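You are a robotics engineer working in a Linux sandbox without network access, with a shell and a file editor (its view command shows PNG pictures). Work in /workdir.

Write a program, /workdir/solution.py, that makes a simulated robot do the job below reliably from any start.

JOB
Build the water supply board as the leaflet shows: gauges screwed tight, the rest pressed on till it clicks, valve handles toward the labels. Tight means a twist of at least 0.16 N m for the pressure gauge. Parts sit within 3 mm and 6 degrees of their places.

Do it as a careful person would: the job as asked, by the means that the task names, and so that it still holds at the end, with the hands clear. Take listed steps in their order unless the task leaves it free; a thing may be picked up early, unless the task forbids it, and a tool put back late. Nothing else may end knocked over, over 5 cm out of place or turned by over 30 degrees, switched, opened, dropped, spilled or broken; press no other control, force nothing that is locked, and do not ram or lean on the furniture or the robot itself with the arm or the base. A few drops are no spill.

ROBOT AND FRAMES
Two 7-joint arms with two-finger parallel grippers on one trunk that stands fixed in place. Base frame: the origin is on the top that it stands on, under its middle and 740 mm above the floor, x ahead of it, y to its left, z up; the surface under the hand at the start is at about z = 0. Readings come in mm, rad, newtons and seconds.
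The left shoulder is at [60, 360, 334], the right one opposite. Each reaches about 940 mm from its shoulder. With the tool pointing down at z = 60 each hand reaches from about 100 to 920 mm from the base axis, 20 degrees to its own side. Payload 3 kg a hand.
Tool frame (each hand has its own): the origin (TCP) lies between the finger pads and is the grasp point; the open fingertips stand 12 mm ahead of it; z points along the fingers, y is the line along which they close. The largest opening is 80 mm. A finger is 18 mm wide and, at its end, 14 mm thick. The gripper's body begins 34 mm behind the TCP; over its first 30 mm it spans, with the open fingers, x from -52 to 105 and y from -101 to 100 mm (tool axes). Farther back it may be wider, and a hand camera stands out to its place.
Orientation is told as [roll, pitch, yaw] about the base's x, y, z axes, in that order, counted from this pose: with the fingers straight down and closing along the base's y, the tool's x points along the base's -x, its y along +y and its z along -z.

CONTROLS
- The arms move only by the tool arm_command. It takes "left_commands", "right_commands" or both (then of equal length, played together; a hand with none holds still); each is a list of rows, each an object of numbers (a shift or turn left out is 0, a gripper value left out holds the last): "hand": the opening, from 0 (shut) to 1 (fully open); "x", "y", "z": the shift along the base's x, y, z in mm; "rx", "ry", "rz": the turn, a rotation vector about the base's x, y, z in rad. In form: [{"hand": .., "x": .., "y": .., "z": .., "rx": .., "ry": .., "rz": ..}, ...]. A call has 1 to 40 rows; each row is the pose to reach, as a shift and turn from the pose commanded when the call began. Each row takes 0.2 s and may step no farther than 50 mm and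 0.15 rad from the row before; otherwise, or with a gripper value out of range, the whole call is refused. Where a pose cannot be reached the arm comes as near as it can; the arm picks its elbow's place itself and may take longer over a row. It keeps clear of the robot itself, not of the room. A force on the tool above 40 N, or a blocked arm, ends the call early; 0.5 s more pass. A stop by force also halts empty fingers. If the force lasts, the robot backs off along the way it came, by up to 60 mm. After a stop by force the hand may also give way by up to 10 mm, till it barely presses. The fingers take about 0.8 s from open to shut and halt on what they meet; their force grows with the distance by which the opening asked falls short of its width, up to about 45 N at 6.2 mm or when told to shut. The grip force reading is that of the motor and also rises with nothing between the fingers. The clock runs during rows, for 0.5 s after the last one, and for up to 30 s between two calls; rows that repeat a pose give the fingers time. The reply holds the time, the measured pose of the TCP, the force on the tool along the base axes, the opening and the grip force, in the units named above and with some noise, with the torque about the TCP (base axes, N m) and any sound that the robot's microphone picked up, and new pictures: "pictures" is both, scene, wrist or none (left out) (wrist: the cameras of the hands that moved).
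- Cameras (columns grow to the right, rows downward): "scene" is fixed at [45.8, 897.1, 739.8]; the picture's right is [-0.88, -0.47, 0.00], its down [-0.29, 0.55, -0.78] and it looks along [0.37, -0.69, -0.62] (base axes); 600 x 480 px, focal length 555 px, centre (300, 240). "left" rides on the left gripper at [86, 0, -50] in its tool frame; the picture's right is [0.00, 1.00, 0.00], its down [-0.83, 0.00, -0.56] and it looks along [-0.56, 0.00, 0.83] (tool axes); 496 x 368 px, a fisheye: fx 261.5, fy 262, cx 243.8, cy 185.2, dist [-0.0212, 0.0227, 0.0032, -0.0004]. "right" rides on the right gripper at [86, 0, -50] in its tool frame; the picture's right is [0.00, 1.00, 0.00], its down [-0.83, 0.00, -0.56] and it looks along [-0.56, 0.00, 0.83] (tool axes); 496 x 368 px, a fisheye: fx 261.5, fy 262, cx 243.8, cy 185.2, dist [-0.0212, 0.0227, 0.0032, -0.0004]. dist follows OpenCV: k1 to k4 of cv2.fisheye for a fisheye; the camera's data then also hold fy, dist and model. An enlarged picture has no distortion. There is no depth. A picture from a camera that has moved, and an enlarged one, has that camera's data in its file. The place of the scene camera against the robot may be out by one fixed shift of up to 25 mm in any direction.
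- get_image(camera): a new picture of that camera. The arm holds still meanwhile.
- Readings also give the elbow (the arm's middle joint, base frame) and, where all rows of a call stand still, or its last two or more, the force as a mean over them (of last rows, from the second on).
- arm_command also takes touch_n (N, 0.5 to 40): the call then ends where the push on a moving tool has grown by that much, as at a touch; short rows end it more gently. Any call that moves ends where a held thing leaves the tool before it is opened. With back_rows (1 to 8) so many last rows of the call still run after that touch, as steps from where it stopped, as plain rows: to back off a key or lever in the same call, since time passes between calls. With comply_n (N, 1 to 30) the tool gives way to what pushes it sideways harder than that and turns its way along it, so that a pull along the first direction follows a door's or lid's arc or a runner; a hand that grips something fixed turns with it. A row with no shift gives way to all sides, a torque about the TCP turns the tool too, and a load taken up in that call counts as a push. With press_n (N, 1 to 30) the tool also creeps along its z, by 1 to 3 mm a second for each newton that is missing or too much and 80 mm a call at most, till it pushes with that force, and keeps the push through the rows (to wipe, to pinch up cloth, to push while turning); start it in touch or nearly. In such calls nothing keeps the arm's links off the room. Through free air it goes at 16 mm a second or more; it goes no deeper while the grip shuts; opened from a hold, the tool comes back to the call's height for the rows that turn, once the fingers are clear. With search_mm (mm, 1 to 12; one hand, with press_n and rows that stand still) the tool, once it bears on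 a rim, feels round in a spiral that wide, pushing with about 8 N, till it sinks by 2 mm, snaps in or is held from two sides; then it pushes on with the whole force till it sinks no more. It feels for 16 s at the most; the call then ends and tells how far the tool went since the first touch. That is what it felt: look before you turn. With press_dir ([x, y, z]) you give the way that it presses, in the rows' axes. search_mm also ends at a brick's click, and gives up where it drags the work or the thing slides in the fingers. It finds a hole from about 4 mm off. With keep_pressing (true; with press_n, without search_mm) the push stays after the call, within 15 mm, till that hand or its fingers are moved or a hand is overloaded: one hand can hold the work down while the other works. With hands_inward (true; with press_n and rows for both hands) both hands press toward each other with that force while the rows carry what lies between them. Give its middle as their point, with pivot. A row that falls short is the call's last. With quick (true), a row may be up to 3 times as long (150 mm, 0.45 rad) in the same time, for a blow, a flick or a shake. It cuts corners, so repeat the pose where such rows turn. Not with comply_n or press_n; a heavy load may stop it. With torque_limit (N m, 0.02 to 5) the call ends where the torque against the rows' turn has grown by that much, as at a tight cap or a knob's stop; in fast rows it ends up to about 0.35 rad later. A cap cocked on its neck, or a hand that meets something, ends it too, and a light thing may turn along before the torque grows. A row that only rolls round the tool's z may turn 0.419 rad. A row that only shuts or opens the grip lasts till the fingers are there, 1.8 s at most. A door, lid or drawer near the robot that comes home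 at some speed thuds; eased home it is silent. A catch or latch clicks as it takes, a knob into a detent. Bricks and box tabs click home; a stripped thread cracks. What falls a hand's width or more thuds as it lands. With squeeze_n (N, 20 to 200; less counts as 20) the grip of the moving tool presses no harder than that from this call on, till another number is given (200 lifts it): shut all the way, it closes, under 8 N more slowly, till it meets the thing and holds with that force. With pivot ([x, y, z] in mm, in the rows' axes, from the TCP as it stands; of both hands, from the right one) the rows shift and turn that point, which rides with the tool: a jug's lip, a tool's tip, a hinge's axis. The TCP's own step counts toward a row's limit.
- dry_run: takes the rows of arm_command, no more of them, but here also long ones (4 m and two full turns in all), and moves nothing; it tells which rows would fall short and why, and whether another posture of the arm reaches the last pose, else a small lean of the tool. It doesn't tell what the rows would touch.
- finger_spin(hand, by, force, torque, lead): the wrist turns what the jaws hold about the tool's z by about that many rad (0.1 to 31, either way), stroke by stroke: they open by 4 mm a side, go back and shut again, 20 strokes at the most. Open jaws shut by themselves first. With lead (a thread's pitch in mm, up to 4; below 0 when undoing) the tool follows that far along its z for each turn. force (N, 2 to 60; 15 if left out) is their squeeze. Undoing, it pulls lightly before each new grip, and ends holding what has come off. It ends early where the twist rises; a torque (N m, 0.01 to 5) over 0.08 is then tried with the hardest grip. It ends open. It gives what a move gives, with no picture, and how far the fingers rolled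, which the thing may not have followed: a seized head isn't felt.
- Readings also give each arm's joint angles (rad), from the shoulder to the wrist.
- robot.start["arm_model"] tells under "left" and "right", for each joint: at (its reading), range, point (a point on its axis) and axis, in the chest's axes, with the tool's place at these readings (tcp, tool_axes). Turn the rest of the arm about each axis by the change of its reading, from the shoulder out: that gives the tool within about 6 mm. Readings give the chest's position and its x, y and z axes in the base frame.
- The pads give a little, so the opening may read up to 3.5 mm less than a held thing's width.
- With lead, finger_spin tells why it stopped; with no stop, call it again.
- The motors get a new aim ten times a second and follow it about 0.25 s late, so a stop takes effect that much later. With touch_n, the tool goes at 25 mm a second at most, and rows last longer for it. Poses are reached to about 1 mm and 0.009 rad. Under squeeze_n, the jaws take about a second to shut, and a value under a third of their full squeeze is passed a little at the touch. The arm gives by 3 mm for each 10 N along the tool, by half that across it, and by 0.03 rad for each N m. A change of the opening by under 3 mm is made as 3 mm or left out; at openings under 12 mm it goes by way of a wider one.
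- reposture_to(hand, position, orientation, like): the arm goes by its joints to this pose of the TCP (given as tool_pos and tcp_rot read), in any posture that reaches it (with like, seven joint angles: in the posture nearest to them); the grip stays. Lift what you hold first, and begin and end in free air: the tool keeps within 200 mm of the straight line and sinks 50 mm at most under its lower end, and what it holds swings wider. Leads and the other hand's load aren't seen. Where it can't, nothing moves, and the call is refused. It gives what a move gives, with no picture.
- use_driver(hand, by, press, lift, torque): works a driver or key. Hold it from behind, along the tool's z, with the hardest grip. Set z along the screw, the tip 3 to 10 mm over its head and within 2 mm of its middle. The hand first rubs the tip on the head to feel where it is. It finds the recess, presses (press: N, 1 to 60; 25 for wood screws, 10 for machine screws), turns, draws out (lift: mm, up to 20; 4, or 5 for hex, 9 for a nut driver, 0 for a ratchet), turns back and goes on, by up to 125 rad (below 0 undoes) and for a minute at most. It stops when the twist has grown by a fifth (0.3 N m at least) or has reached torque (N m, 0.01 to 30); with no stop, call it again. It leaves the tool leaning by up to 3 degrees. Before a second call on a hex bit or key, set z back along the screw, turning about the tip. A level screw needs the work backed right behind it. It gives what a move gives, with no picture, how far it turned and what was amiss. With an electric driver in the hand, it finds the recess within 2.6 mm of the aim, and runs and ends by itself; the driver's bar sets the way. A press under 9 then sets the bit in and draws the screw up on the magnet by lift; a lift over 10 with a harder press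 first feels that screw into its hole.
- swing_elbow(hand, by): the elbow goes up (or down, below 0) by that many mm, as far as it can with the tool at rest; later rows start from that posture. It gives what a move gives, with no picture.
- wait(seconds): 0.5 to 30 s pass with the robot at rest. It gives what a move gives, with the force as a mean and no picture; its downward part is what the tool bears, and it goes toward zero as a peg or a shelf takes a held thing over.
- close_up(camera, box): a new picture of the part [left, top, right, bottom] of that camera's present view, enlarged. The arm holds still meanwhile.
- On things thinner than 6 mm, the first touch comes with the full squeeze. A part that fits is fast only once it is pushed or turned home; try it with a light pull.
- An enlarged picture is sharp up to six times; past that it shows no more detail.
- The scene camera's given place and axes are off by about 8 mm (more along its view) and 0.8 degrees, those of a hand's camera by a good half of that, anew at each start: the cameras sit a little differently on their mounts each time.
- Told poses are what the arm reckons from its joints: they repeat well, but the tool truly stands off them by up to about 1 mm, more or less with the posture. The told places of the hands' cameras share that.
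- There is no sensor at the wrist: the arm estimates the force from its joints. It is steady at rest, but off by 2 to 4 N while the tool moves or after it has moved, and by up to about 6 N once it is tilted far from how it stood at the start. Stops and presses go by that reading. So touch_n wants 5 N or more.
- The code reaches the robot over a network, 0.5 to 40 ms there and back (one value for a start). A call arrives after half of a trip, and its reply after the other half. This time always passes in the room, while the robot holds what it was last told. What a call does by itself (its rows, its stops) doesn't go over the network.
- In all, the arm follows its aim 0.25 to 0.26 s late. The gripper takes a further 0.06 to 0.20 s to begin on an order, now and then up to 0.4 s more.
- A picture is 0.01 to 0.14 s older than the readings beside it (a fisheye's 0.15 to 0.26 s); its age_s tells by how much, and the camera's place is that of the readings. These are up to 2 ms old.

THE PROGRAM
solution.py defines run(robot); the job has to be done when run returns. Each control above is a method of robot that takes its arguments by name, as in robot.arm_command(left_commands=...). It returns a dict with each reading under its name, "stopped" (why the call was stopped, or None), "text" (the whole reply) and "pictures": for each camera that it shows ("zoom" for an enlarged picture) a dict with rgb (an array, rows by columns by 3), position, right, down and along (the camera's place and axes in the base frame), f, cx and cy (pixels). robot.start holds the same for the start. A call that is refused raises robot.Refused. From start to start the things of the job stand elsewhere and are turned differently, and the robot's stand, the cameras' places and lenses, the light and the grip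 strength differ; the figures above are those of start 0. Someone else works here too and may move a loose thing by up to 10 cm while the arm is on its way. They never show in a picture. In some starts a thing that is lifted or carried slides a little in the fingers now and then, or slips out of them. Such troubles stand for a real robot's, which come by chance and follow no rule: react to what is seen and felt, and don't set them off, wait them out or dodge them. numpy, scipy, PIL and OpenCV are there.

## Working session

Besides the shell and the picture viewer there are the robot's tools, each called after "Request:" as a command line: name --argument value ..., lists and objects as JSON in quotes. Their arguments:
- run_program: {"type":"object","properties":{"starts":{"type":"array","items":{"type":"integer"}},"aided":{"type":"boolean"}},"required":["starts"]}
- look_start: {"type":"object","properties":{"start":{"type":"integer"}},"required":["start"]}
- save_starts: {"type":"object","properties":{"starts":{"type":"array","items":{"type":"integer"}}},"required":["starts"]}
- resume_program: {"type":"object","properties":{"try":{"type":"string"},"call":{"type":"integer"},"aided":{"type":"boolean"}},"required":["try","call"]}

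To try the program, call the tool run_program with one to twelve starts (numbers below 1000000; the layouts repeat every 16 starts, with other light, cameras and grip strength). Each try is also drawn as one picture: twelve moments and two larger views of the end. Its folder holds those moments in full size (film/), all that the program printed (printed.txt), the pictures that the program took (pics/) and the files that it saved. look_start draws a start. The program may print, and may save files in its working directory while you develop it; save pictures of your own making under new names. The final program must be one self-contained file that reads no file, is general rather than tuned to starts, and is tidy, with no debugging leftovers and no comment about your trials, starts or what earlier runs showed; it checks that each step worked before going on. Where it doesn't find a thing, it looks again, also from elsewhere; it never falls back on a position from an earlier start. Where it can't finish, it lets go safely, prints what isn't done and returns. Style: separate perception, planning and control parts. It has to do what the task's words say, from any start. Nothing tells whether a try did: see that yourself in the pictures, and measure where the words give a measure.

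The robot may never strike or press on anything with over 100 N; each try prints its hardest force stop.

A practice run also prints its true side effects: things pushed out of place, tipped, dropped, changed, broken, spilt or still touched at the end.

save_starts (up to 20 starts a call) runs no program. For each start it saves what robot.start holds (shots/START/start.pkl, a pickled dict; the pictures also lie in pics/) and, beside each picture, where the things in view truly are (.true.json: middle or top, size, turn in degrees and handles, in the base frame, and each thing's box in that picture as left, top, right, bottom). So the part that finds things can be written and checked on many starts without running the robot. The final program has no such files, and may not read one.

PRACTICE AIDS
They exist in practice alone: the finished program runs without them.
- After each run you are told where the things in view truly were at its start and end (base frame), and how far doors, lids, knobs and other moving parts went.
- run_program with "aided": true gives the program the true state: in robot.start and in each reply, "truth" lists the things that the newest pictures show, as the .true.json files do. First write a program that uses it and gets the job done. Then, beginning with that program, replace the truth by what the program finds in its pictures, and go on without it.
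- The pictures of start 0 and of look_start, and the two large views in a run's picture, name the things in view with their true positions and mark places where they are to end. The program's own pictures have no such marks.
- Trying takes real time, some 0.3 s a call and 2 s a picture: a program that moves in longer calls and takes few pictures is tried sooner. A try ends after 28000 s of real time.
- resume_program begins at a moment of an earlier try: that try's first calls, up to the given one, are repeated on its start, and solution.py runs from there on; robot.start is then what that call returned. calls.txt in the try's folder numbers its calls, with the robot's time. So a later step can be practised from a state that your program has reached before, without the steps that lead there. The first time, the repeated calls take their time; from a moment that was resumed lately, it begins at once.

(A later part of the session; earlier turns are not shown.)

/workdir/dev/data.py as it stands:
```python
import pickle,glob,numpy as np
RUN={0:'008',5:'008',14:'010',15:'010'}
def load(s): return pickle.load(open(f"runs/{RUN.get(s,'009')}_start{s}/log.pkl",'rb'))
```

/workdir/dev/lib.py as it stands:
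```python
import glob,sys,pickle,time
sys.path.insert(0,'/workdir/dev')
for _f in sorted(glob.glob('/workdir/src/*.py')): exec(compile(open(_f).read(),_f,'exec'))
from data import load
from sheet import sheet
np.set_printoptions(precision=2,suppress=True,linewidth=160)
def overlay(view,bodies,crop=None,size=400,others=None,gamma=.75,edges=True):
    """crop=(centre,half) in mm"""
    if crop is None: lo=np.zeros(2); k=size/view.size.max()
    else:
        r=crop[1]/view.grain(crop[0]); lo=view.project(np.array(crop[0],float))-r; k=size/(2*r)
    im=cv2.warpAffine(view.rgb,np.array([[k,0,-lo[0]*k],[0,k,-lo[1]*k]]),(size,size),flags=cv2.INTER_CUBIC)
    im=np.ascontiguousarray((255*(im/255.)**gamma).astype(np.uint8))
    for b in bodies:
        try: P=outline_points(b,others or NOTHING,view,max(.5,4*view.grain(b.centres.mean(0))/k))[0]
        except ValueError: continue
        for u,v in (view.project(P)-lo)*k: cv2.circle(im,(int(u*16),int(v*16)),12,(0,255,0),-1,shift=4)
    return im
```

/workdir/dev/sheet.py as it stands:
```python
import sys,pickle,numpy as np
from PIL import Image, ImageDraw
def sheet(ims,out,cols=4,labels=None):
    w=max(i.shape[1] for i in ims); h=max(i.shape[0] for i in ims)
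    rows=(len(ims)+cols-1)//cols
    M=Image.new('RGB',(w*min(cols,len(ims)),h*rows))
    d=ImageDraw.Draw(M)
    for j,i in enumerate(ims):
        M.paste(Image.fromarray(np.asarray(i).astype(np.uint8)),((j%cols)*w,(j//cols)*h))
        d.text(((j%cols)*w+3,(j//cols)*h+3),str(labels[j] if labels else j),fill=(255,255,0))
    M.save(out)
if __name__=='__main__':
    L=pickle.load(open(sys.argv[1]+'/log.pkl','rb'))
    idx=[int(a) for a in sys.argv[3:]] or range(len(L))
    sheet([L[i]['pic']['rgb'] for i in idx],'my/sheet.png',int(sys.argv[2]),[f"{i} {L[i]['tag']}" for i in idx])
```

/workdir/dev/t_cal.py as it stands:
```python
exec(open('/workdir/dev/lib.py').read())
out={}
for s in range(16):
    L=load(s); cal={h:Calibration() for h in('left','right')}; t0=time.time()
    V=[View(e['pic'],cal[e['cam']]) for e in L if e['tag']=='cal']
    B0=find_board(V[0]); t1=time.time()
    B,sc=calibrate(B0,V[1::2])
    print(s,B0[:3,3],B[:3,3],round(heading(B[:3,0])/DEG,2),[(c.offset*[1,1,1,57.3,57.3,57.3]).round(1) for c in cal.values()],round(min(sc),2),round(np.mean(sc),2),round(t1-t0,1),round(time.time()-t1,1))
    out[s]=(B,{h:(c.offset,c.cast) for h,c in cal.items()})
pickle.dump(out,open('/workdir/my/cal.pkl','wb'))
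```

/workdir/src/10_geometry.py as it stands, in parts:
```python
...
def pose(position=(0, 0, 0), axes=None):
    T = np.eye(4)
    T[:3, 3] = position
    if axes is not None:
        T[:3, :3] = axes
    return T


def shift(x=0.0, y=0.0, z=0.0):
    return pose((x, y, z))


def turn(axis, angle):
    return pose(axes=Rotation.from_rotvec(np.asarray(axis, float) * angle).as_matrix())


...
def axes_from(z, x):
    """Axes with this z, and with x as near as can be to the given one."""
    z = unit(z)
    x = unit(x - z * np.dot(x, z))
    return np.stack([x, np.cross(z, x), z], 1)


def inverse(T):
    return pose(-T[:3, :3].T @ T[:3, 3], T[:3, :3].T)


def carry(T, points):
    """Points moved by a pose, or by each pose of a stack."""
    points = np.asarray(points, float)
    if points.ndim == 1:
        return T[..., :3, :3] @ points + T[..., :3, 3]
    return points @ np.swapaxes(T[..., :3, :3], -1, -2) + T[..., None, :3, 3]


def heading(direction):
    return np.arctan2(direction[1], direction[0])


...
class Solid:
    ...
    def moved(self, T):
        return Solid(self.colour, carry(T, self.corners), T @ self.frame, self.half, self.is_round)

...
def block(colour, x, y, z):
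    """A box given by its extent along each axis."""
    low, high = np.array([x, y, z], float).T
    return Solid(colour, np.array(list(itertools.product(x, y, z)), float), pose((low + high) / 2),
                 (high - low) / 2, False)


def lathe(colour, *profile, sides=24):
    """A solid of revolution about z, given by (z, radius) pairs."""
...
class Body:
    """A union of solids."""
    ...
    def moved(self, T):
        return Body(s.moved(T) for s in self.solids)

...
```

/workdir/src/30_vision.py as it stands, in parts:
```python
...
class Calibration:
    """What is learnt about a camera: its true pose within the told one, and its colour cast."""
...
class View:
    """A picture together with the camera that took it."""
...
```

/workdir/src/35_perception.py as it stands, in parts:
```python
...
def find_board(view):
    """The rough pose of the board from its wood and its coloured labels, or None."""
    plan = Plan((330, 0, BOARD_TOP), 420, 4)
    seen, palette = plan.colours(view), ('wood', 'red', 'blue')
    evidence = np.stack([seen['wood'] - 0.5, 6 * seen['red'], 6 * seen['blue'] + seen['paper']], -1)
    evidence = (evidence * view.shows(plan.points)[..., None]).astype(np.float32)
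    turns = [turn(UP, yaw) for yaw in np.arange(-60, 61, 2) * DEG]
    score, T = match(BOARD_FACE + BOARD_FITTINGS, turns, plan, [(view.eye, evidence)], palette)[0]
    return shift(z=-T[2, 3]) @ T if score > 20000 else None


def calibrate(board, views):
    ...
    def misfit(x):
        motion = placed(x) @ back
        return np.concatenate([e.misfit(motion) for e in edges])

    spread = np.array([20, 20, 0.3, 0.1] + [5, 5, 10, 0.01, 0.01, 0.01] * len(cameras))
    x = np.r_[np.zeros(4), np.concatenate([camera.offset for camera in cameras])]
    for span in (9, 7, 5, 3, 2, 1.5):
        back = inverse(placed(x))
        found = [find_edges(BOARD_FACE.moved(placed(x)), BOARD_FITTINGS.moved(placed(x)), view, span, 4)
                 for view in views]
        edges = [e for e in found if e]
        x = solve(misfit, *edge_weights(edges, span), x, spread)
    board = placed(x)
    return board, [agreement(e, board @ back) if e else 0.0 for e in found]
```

View /workdir/my/o.png

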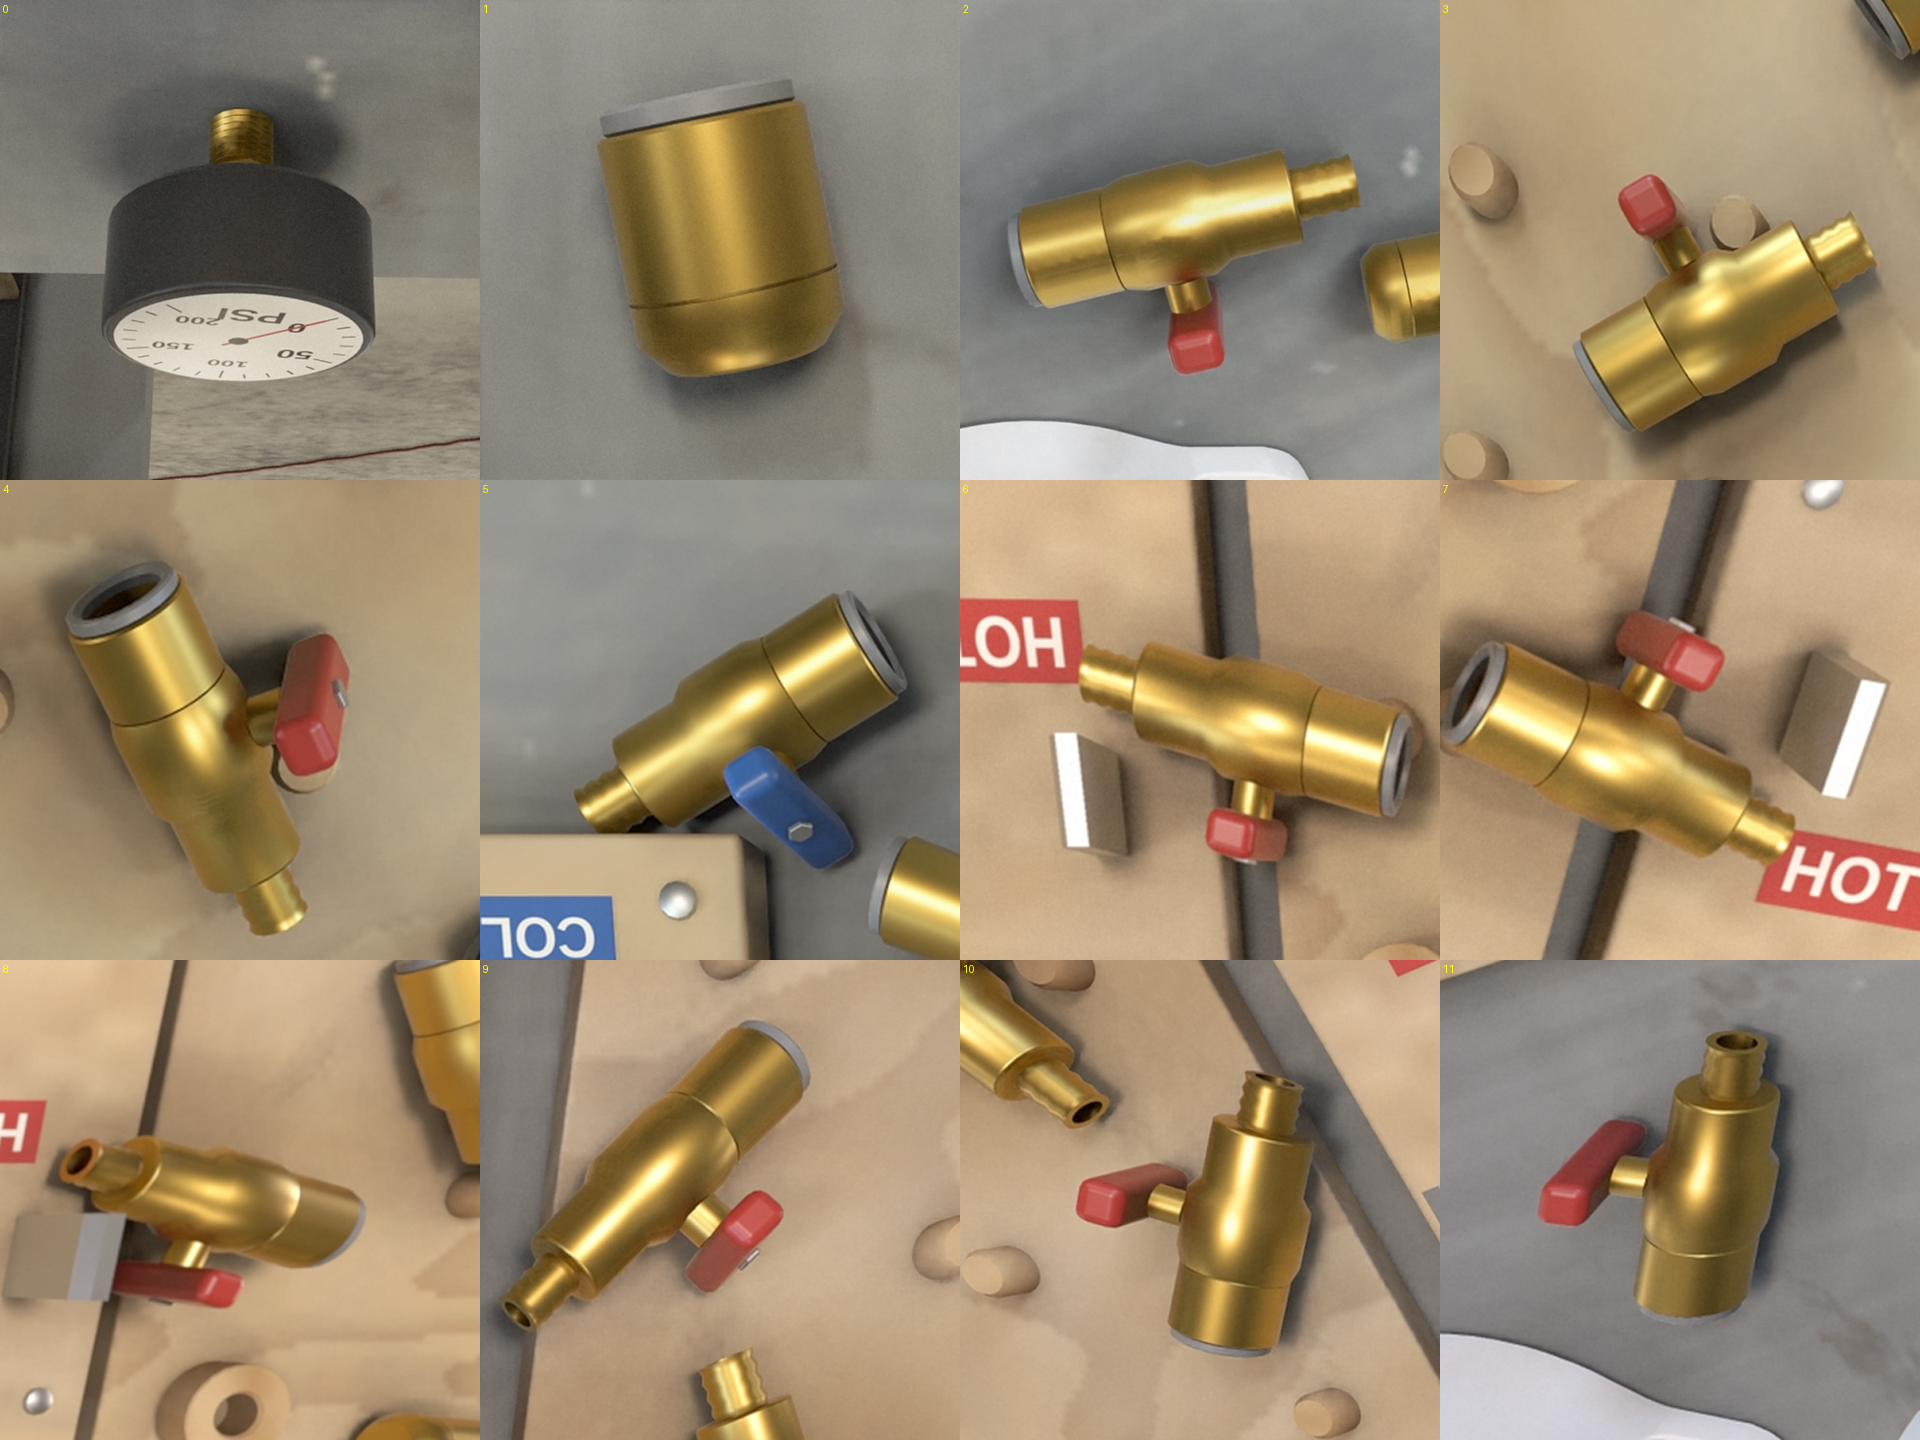

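```bash
cd /workdir; cat > src/20_models.py <<'E'


# ======================================================================================================
# Models: the parts, the workplace and the robot
# ======================================================================================================

# A fitting's frame has its origin in the mouth (a gauge's: the end of the thread) and z along its axis.
# A valve's handle stands out along x. A header's frame has its origin under its middle, z along the
# stubs and y toward the coloured end, like the board's.
STUB_Y = (48, -12, -72, -132)
PORT_Y = 118
STUB_TOP, PORT_TOP = 64, 46
ROW_X = {'red': 56, 'blue': -56}
VALVE_STUBS = {'red': (0, 2), 'blue': (0, 2, 3)}
BOARD_TOP, CLIP_FLOOR = 18, 30
ALONG_X, ALONG_Y = turn(EY, np.pi / 2), turn(EX, -np.pi / 2)


def bar(colour, start, end):
    """A length of a header's octagonal bar."""
    radius = 14 / np.cos(np.pi / 8)
    return lathe(colour, (start, radius), (end, radius), sides=8).moved(shift(z=14) @ ALONG_Y)


def header_body(colour):
    cuts = (-172, -102, -42, 18, 83, 148)
    solids = [bar('brass', a, b) for a, b in zip(cuts, cuts[1:])] + [bar(colour, 148, 172)]
    solids.append(lathe('brass', (28, 11), (PORT_TOP, 11)).moved(shift(y=PORT_Y)))
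    for y in STUB_Y:
        solids.append(lathe('brass', (28, 11.2), (34, 11.2), sides=6).moved(shift(y=y) @ turn(UP, np.pi / 6)))
        solids.append(lathe('copper', (34, 8), (62.5, 8), (STUB_TOP, 6.7)).moved(shift(y=y)))
    return Body(solids)


SOCKET = [lathe('hole', (-0.1, 8), (0, 8)), lathe('grey', (0, 11.1), (2.4, 11.1)),
          lathe('brass', (2.4, 11.4), (3, 12), (22, 12))]


def valve_body(colour):
    return Body(SOCKET + [lathe('brass', (22, 12), (30, 13.1), (36, 13.5), (42, 13), (47, 10.8)),
                          lathe('brass', (47, 10.6), (65, 10.6)),
                          lathe('brass', (65, 5.8), (78, 5.8)),
                          lathe('brass', (13, 4), (21, 4), sides=12).moved(shift(z=36) @ ALONG_X),
                          block(colour, (21, 29), (-18.5, 18.5), (31.5, 40.5))])


STOP_BODY = Body(SOCKET + [lathe('brass', (22, 12), (26.5, 11.8), (31, 8.3))])
GAUGE_BODY = Body([lathe('brass', (0, 6.4), (14, 6.4)),
                   lathe('brass', (14, 8), (20, 8)),
                   lathe('black', (20, 23), (21, 24), (43, 24), (44, 23)),
                   lathe('white', (44, 21.5), (44.1, 21.5))])


def all_round(count, *orientations):
    return [turn(UP, yaw) @ R for R in orientations for yaw in np.arange(count) * 2 * np.pi / count]


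@dataclass(eq=False)
class Kind:
    """A kind of part.

    colours says how much each colour counts in recognising it and rests are the ways it comes to lie.
    grips are round stretches to hold it by, as (frame, width), and upright those by which it is fitted.
    """
    name: str
    body: Body
    colours: dict
    rests: list
    grips: list
    upright: list
    is_round: bool = False

    def __post_init__(self):
        corners = self.body.corners()
        self.middle = (corners.min(0) + corners.max(0)) / 2
        self.radius = np.linalg.norm(corners - self.middle, axis=1).max()
        self.height = corners[:, 2].max()


def stretch(width, *heights, y=0):
    return [(shift(y=y, z=z), width) for z in heights]


STANDING, HEAD_DOWN = np.eye(4), turn(EY, np.pi)
HEADERS = {colour: Kind(f'{colour} header', header_body(colour), {'brass': 1, 'copper': 1, colour: 3},
                        all_round(72, STANDING), stretch(16, 49, y=STUB_Y[1]), stretch(16, 49, y=STUB_Y[1]))
           for colour in ROW_X}
VALVES = {colour: Kind(f'{colour} valve', valve_body(colour), {'brass': 1, colour: 3},
                       all_round(24, *[ALONG_X @ turn(UP, side * 104 * DEG) for side in (1, -1)]),
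                       stretch(24, 11, 7, 15) + stretch(21.2, 56, 61), stretch(21.2, 58))
          for colour in ROW_X}
STOP = Kind('end stop', STOP_BODY, {'brass': 1}, all_round(12, ALONG_X) + [STANDING, HEAD_DOWN],
            stretch(24, 6, 10, 15), stretch(24, 24), is_round=True)
GAUGE = Kind('gauge', GAUGE_BODY, {'black': 1, 'white': 1, 'brass': 2},
             all_round(12, ALONG_X, turn(EY, 45 * DEG)) + [STANDING, HEAD_DOWN],
             stretch(48, 27, 32), stretch(48, 35), is_round=True)


@dataclass(eq=False)
class Part:
    kind: Kind
    pose: np.ndarray

    @property
    def body(self):
        return self.kind.body.moved(self.pose)

    @property
    def centre(self):
        return carry(self.pose, self.kind.middle)


def label(colour, x, y, length):
    return block(colour, (x - 9, x + 9), (y - length / 2, y + length / 2), (BOARD_TOP + 0.4, BOARD_TOP + 0.5))


BOARD_LABELS = Body([label(colour if k in VALVE_STUBS[colour] else 'paper', x - 43, y, 46)
                     for colour, x in ROW_X.items() for k, y in enumerate(STUB_Y)]
                    + [label(colour, x - 37, 145, 60) for colour, x in ROW_X.items()])
BOARD_BASE = Body([block('wood', (-116, 114), (-205, 205), (0, BOARD_TOP))]
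                  + [block(colour, (x - 20.5, x + 20.5), (y - 8, y + 8), (BOARD_TOP, 50))
                     for colour, x in ROW_X.items() for y in (83, -102)]
                  + [block('grey', (x - 16, x + 16), (y - 4, y + 4), (BOARD_TOP, 48))
                     for x in ROW_X.values() for y in (176.4, -176.4)])
PEGBOARD_TOP = 9
PEGBOARD_PLATE = Body([block('wood', (-133, 133), (-100, 100), (0, PEGBOARD_TOP))])
PEGBOARD = PEGBOARD_PLATE + Body(
    lathe('wood', (PEGBOARD_TOP, radius), (21, radius), sides=12).moved(shift(x, y))
    for x, radius, ys in ((-99, 7, (-66, 0, 66)), (-33, 7, (0, 66)), (33, 7, (-66, 0, 66)), (99, 16, (-66, 66)))
    for y in ys)

# The bench in the board's frame: the leaflet on its plinth, with room for how it may stand on it.
BENCH_TOP = ((-390, 460), (-600, 600))
LEAFLET = Body([block('grey', (208, 415), (-225, 225), (0, 62))]
               + [block('grey', (-10, 110), (-228, 228), (0, 300)).moved(shift(221, 0, 62) @ turn(EY, 27 * DEG))])
NEXT_BENCH = Body([block('grey', (520, 1200), (-1000, 1000), (0, 400))])


def hand_body(opening):
    """The hand in the tool frame, the four solids of its fingers first."""
    solids = []
    for side in (1, -1):
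        def across(a, b):
            return sorted((side * (opening / 2 + a), side * (opening / 2 + b)))
        solids += [block('grey', (-9, 9), across(0, 15), (-7, 12)), block('grey', (-11, 11), across(9, 26), (-34, -7))]
    return Body(solids + [block('grey', (-18, 18), (-101, 101), (-50, -34)),
                          block('grey', (-31, 31), (-102, 102), (-110, -50)),
                          block('grey', (-52, -24), (-19, 19), (-78, -38)),
                          block('grey', (66, 105), (-17, 17), (-84, -43)),
                          block('grey', (28, 90), (-17, 17), (-104, -72))])


# Each arm in Craig's convention, its joint ranges, and balls (x, y, z, radius) that cover each link.
HANDS = ('left', 'right')
SIDE = {'left': 1, 'right': -1}
LINK_LENGTH = (0, 0, 0, 82.5, -82.5, 0, 88)
LINK_OFFSET = (334, 0, 316, 0, 384, 0, 0)
LINK_TWIST = np.array([0, -90, 90, 90, -90, 90, 90]) * DEG
JOINT_ZERO = np.array([0, 0, 0, 0, 0, np.pi, 0])
JOINT_LOW = np.array([-2.862, -1.727, -2.862, 0.105, -2.862, -0.575, -3.647])
JOINT_HIGH = np.array([2.862, 1.727, 2.862, 3.036, 2.862, 3.124, 2.076])
FLANGE_TO_TOOL = shift(z=207.3) @ turn(UP, np.pi)
LINK_BALLS = {
    2: [(0, 0, 65, 65), (0, 0, -65, 65), (0, -90, 0, 65), (0, -160, 0, 62)],
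    3: [(0, 0, -80, 62), (30, 0, -30, 62), (82, 50, 0, 62), (82, -50, 0, 62)],
    4: [(-50, 45, 0, 62), (-82, 95, 0, 62)],
    5: [(0, 0, -220, 62), (0, 0, -165, 70), (0, 70, -110, 45), (0, -70, -110, 45), (0, 80, -55, 45),
        (0, -80, -55, 45), (0, 70, 0, 60), (0, -70, 0, 60)],
    6: [(0, 0, 0, 60), (88, 35, 0, 58), (88, -15, 0, 58)],
    7: [(0, 0, 70, 52), (0, 55, 72, 38), (0, -55, 72, 38)],
    8: [(0, y, z, radius) for y in (-80, -40, 0, 40, 80) for z, radius in ((-82, 42), (-52, 30))]
       + [(-38, 0, -58, 28), (86, 0, -62, 30), (55, 0, -88, 28)]
       + [(0, y, -6, 24) for y in (-48, -16, 16, 48)]}
TRUNK = Body([block('grey', (-110, 48), (-32, 32), (0, 1000)), lathe('grey', (0, 50), (40, 50))]
             + [solid.moved(shift(60, 360 * side)) for side in SIDE.values() for solid in (
                 lathe('grey', (0, 74), (70, 74)), lathe('grey', (70, 64), (280, 64)),
                 lathe('grey', (200, 85), (395, 85)), block('grey', (-160, 20), (-95, 95), (0, 25)),
                 block('grey', (-160, 0), (-75, 75), (25, 130)))])
E
cat > src/25_kinematics.py <<'E'


# ======================================================================================================
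# Kinematics
# ======================================================================================================

def link(joint, angle):
    """The pose of a link in the one before it, for each angle."""
    angle = np.asarray(angle, float)
    c, s, zero = np.cos(angle), np.sin(angle), np.zeros(angle.shape)
    ct, st, offset = np.cos(LINK_TWIST[joint]), np.sin(LINK_TWIST[joint]), LINK_OFFSET[joint]
    entries = [c, -s, zero, zero + LINK_LENGTH[joint], s * ct, c * ct, zero - st, zero - st * offset,
               s * st, c * st, zero + ct, zero + ct * offset, zero, zero, zero, zero + 1]
    return np.stack(entries, -1).reshape(angle.shape + (4, 4))


def joint_signs(hand):
    return np.where(np.arange(7) % 2, (1, 1, 1, -1, 1, -1, 1), -SIDE[hand])


def arm_base(hand):
    return shift(60, 360 * SIDE[hand])


def link_poses(hand, joints):
    """The poses of the base, the seven links and the tool."""
    angles = joints * joint_signs(hand) + JOINT_ZERO
    poses = [arm_base(hand)]
    for joint in range(7):
        poses.append(poses[-1] @ link(joint, angles[..., joint]))
    return poses + [poses[-1] @ FLANGE_TO_TOOL]


def tool_pose(hand, joints):
    return link_poses(hand, joints)[-1]


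def postures(hand, T, count=48):
    """Joint angles that bring the tool to a pose, in closed form for a spread of last-joint angles."""
    last = np.linspace(JOINT_LOW[6], JOINT_HIGH[6], count + 2)[1:-1] * -SIDE[hand]
    wrist = inverse(arm_base(hand)) @ T @ inverse(FLANGE_TO_TOOL) @ np.linalg.inv(link(6, last))
    shoulder = np.einsum('nji,nj->ni', wrist[:, :3, :3], LINK_OFFSET[0] * UP - wrist[:, :3, 3])
    upper, lower, crank = LINK_OFFSET[2], LINK_OFFSET[4], LINK_LENGTH[3]
    a, b = np.hypot(upper, crank), np.hypot(lower, crank)
    found = []
    with np.errstate(invalid='ignore'):
        elbow = (np.arccos((a * a + b * b - (shoulder ** 2).sum(1)) / (2 * a * b))
                 + np.arctan2(upper, crank) + np.arctan2(lower, crank) - 2 * np.pi)
        seen = carry(np.linalg.inv(link(3, np.nan_to_num(elbow)) @ link(4, 0.0)), -upper * UP)
        rise = np.arcsin(seen[:, 2] / np.hypot(shoulder[:, 0], shoulder[:, 1]))
    for sixth in np.array([rise, np.pi - rise]) - heading(shoulder.T):
        fifth = heading(seen.T) - heading(np.einsum('nij,nj->in', link(5, sixth)[:, :3, :3], shoulder))
        R = wrist[:, :3, :3] @ (link(3, elbow) @ link(4, fifth) @ link(5, sixth))[:, :3, :3].transpose(0, 2, 1)
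        for k in (1, -1):
            found.append(np.stack([np.arctan2(k * R[:, 1, 2], k * R[:, 0, 2]), k * np.arccos(R[:, 2, 2].clip(-1, 1)),
                                   np.arctan2(k * R[:, 2, 1], -k * R[:, 2, 0]), elbow, fifth, sixth, last], 1))
    joints = ((np.concatenate(found) - JOINT_ZERO) * joint_signs(hand) - JOINT_LOW) % (2 * np.pi) + JOINT_LOW
    return joints[(joints <= JOINT_HIGH).all(1)]


BALL_RADII = np.array([ball[3] for balls in LINK_BALLS.values() for ball in balls], float)
BALL_LINKS = np.array([index for index, balls in LINK_BALLS.items() for _ in balls])


def ball_centres(hand, joints):
    poses = link_poses(hand, joints)
    return np.concatenate([carry(poses[index], np.array(balls)[:, :3]) for index, balls in LINK_BALLS.items()], -2)


def arm_body(hand, joints):
    """The links of an arm, without the hand."""
    balls = zip(ball_centres(hand, joints)[BALL_LINKS < 8], BALL_RADII)
    return Body(lathe('grey', (-r, 0.45 * r), (-0.4 * r, r), (0.4 * r, r), (r, 0.45 * r), sides=8).moved(pose(centre))
                for centre, r in balls)


FINGERS_DOWN = turn(EY, np.pi)
CAMERA_MOUNT = pose((86, 0, -50), axes_from((-0.562, 0, 0.827), EY))
E
sed -i 's/BOARD_FACE + BOARD_FITTINGS/BOARD_BASE + BOARD_LABELS/; s/BOARD_FACE.moved(placed(x)), BOARD_FITTINGS.moved/BOARD_LABELS.moved(placed(x)), BOARD_BASE.moved/' src/35_perception.py
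cat > dev/t_k.py <<'E'
exec(open('/workdir/dev/lib.py').read())
L=load(3)
for e in L[::25]:
    for h in HANDS:
        q=np.array(e['state'][h+'_joint angles']); T=tool_pose(h,q); Q=postures(h,T)
        print(h,T[:3,3]-e['state'][h+'_tool_pos'],len(Q),np.abs(Q-q).max(1).min().round(2),np.abs(tool_pose(h,Q)-T).max().round(6))
t=time.time(); [postures(h,T) for _ in range(100)]; print(time.time()-t)
e=L[3]; v=View(e['pic'],Calibration()); print(inverse(tool_pose(e['cam'],np.array(e['state'][e['cam']+'_joint angles'])))@View(L[1]['pic'] if 0 else e['pic'],Calibration()).frame, CAMERA_MOUNT)
E
python dev/t_k.py; python dev/t_cal.py
```

```text
left [-0.    0.3  -0.17] 32 0.07 0.0
right [-0.13  0.03  0.15] 33 0.05 0.0
left [ 0.22 -0.13  0.17] 33 0.18 0.0
right [-0.02  0.1  -0.33] 33 0.05 0.0
left [0.   0.27 0.01] 20 0.03 0.0
right [-0.36 -0.02 -0.43] 33 0.05 0.0
left [-0.58  0.21 -0.64] 32 0.02 0.0
right [-0.3   0.07  0.04] 34 0.18 0.0
0.09745502471923828
[[ -0.    -0.83  -0.56  86.22]
 [  1.    -0.    -0.    -0.31]
 [  0.    -0.56   0.83 -50.68]
 [  0.     0.     0.     1.  ]] [[  0.    -0.83  -0.56  86.  ]
 [  1.     0.     0.     0.  ]
 [  0.    -0.56   0.83 -50.  ]
 [  0.     0.     0.     1.  ]]
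0 [331.  -4.   0.] [331.32  -4.28  -0.07] -0.56 [array([-1.5, -4.2, 10.7, -0.2,  0. ,  0.7]), array([-0.2,  0.2, -3.3,  0.4, -0.4,  0.4])] 0.87 0.95 1.5 0.9
1 [ 335. -108.    0.] [ 331.13 -103.76    0.2 ] -0.12 [array([ 3.1,  3.1,  0.8,  1. , -0.1, -0.3]), array([-0.7, -5.4,  6.5, -0. , -0. ,  0.2])] 0.87 0.93 1.6 0.7
2 [ 279. -160.    0.] [ 279.84 -154.39   -0.2 ] -0.42 [array([ 3.9, -0.8,  0.9, -0.2, -0.1,  0.4]), array([-2.9,  3.9, -8.2, -0. , -0.3,  0.3])] 0.74 0.91 1.6 0.6
3 [ 327. -108.    0.] [ 330.87 -105.4     0.15] -0.11 [array([-0.2,  1.5,  6.9, -0. ,  0. ,  0.2]), array([ 4.7,  2.7, -8.2,  0.2, -0.1,  0.1])] 0.89 0.97 1.7 0.6
4 [331. -96.   0.] [ 331.59 -104.97   -0.09] 0.19 [array([-3.5,  3. ,  0.6,  0.8, -0.7, -0.5]), array([-0.9,  0.2, -0.7, -0.1,  0.6,  0.1])] 0.84 0.93 1.6 0.7
5 [327.  92.   0.] [331.28  95.01  -0.08] -0.24 [array([-2.3,  3. , -0.7, -0.1,  0.6, -0. ]), array([ 2.3,  6.8, -3.3,  0.4, -0.4,  0.1])] 0.83 0.92 1.7 0.6
6 [ 327. -112.    0.] [ 330.96 -105.4     0.02] 0.14 [array([ 7.5, -3.1,  4.5, -0.4, -0.2, -0.2]), array([ 3.1,  0.7,  0.7,  0.3, -0.2, -0.6])] 0.84 0.94 1.5 0.7
7 [327.  -4.   0.] [331.32  -5.22  -0.1 ] 0.56 [array([ -1.8,   2.2, -13.5,  -0.1,   0.3,  -0.9]), array([ 2.7, -0.9,  8.9,  0.3, -0.1, -0.5])] 0.82 0.94 1.9 0.6
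8 [323.  44.   0.] [331.15  45.12   0.04] -0.15 [array([-0.1,  4.4,  3.2, -0.1,  0.2, -0.1]), array([ 3.7, -0.6,  2.1,  0.4,  0.1,  0.1])] 0.87 0.93 1.8 0.6
9 [ 331. -104.    0.] [ 331.24 -104.28   -0.36] 0.29 [array([-3.6,  0.6,  8.6,  0.3,  0. , -0.3]), array([ 2.1,  6. ,  4.5, -0.1,  0.4,  0. ])] 0.92 0.96 1.5 0.6
10 [ 279. -152.    0.] [ 280.18 -154.82   -0.19] -0.32 [array([-2.4, -2.7,  7.8, -0.3, -0.3,  0.5]), array([ 6. ,  2.7,  6. , -0. , -0.5,  0.4])] 0.75 0.94 1.5 0.6
11 [319.  -4.   0.] [323.82   0.79  -0.05] 0.18 [array([ 2.4,  0.2,  4.3, -0.4,  0.1,  0. ]), array([ 5.1,  0.5, -3.6, -0.6,  0.3, -0.1])] 0.01 0.45 1.8 0.8
12 [331.  96.   0.] [330.99  94.51  -0.27] -0.41 [array([-1.4,  1.8, -2.1,  0.3, -0. , -0.1]), array([ 0.6, -2.3,  7.8, -0.4, -0.2,  0.4])] 0.67 0.92 1.5 0.7
13 [ 331. -108.    0.] [ 330.67 -105.1    -0.32] -0.38 [array([ 1. ,  1.4,  2.7,  0.6, -0.1,  0.5]), array([ 2.7,  5. ,  9.6,  0.4, -0.2, -0.3])] 0.92 0.96 2.2 1.0
14 [ 331. -108.    0.] [ 331.58 -104.74    0.08] 0.16 [array([ 0.6, -3.8, -2.4, -0.1,  0.5, -0.1]), array([-1.3, -1.6, -1.1, -0.2,  0.2, -0.2])] 0.92 0.97 1.5 0.6
15 [327. -60.   0.] [330.94 -54.8   -0.09] -0.75 [array([ 5.8, -6. ,  7.3, -1.1, -0.1,  0.5]), array([  4.5,   1.7, -12. ,  -0.2,  -0.4,   0.7])] 0.46 0.87 1.8 0.7
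```

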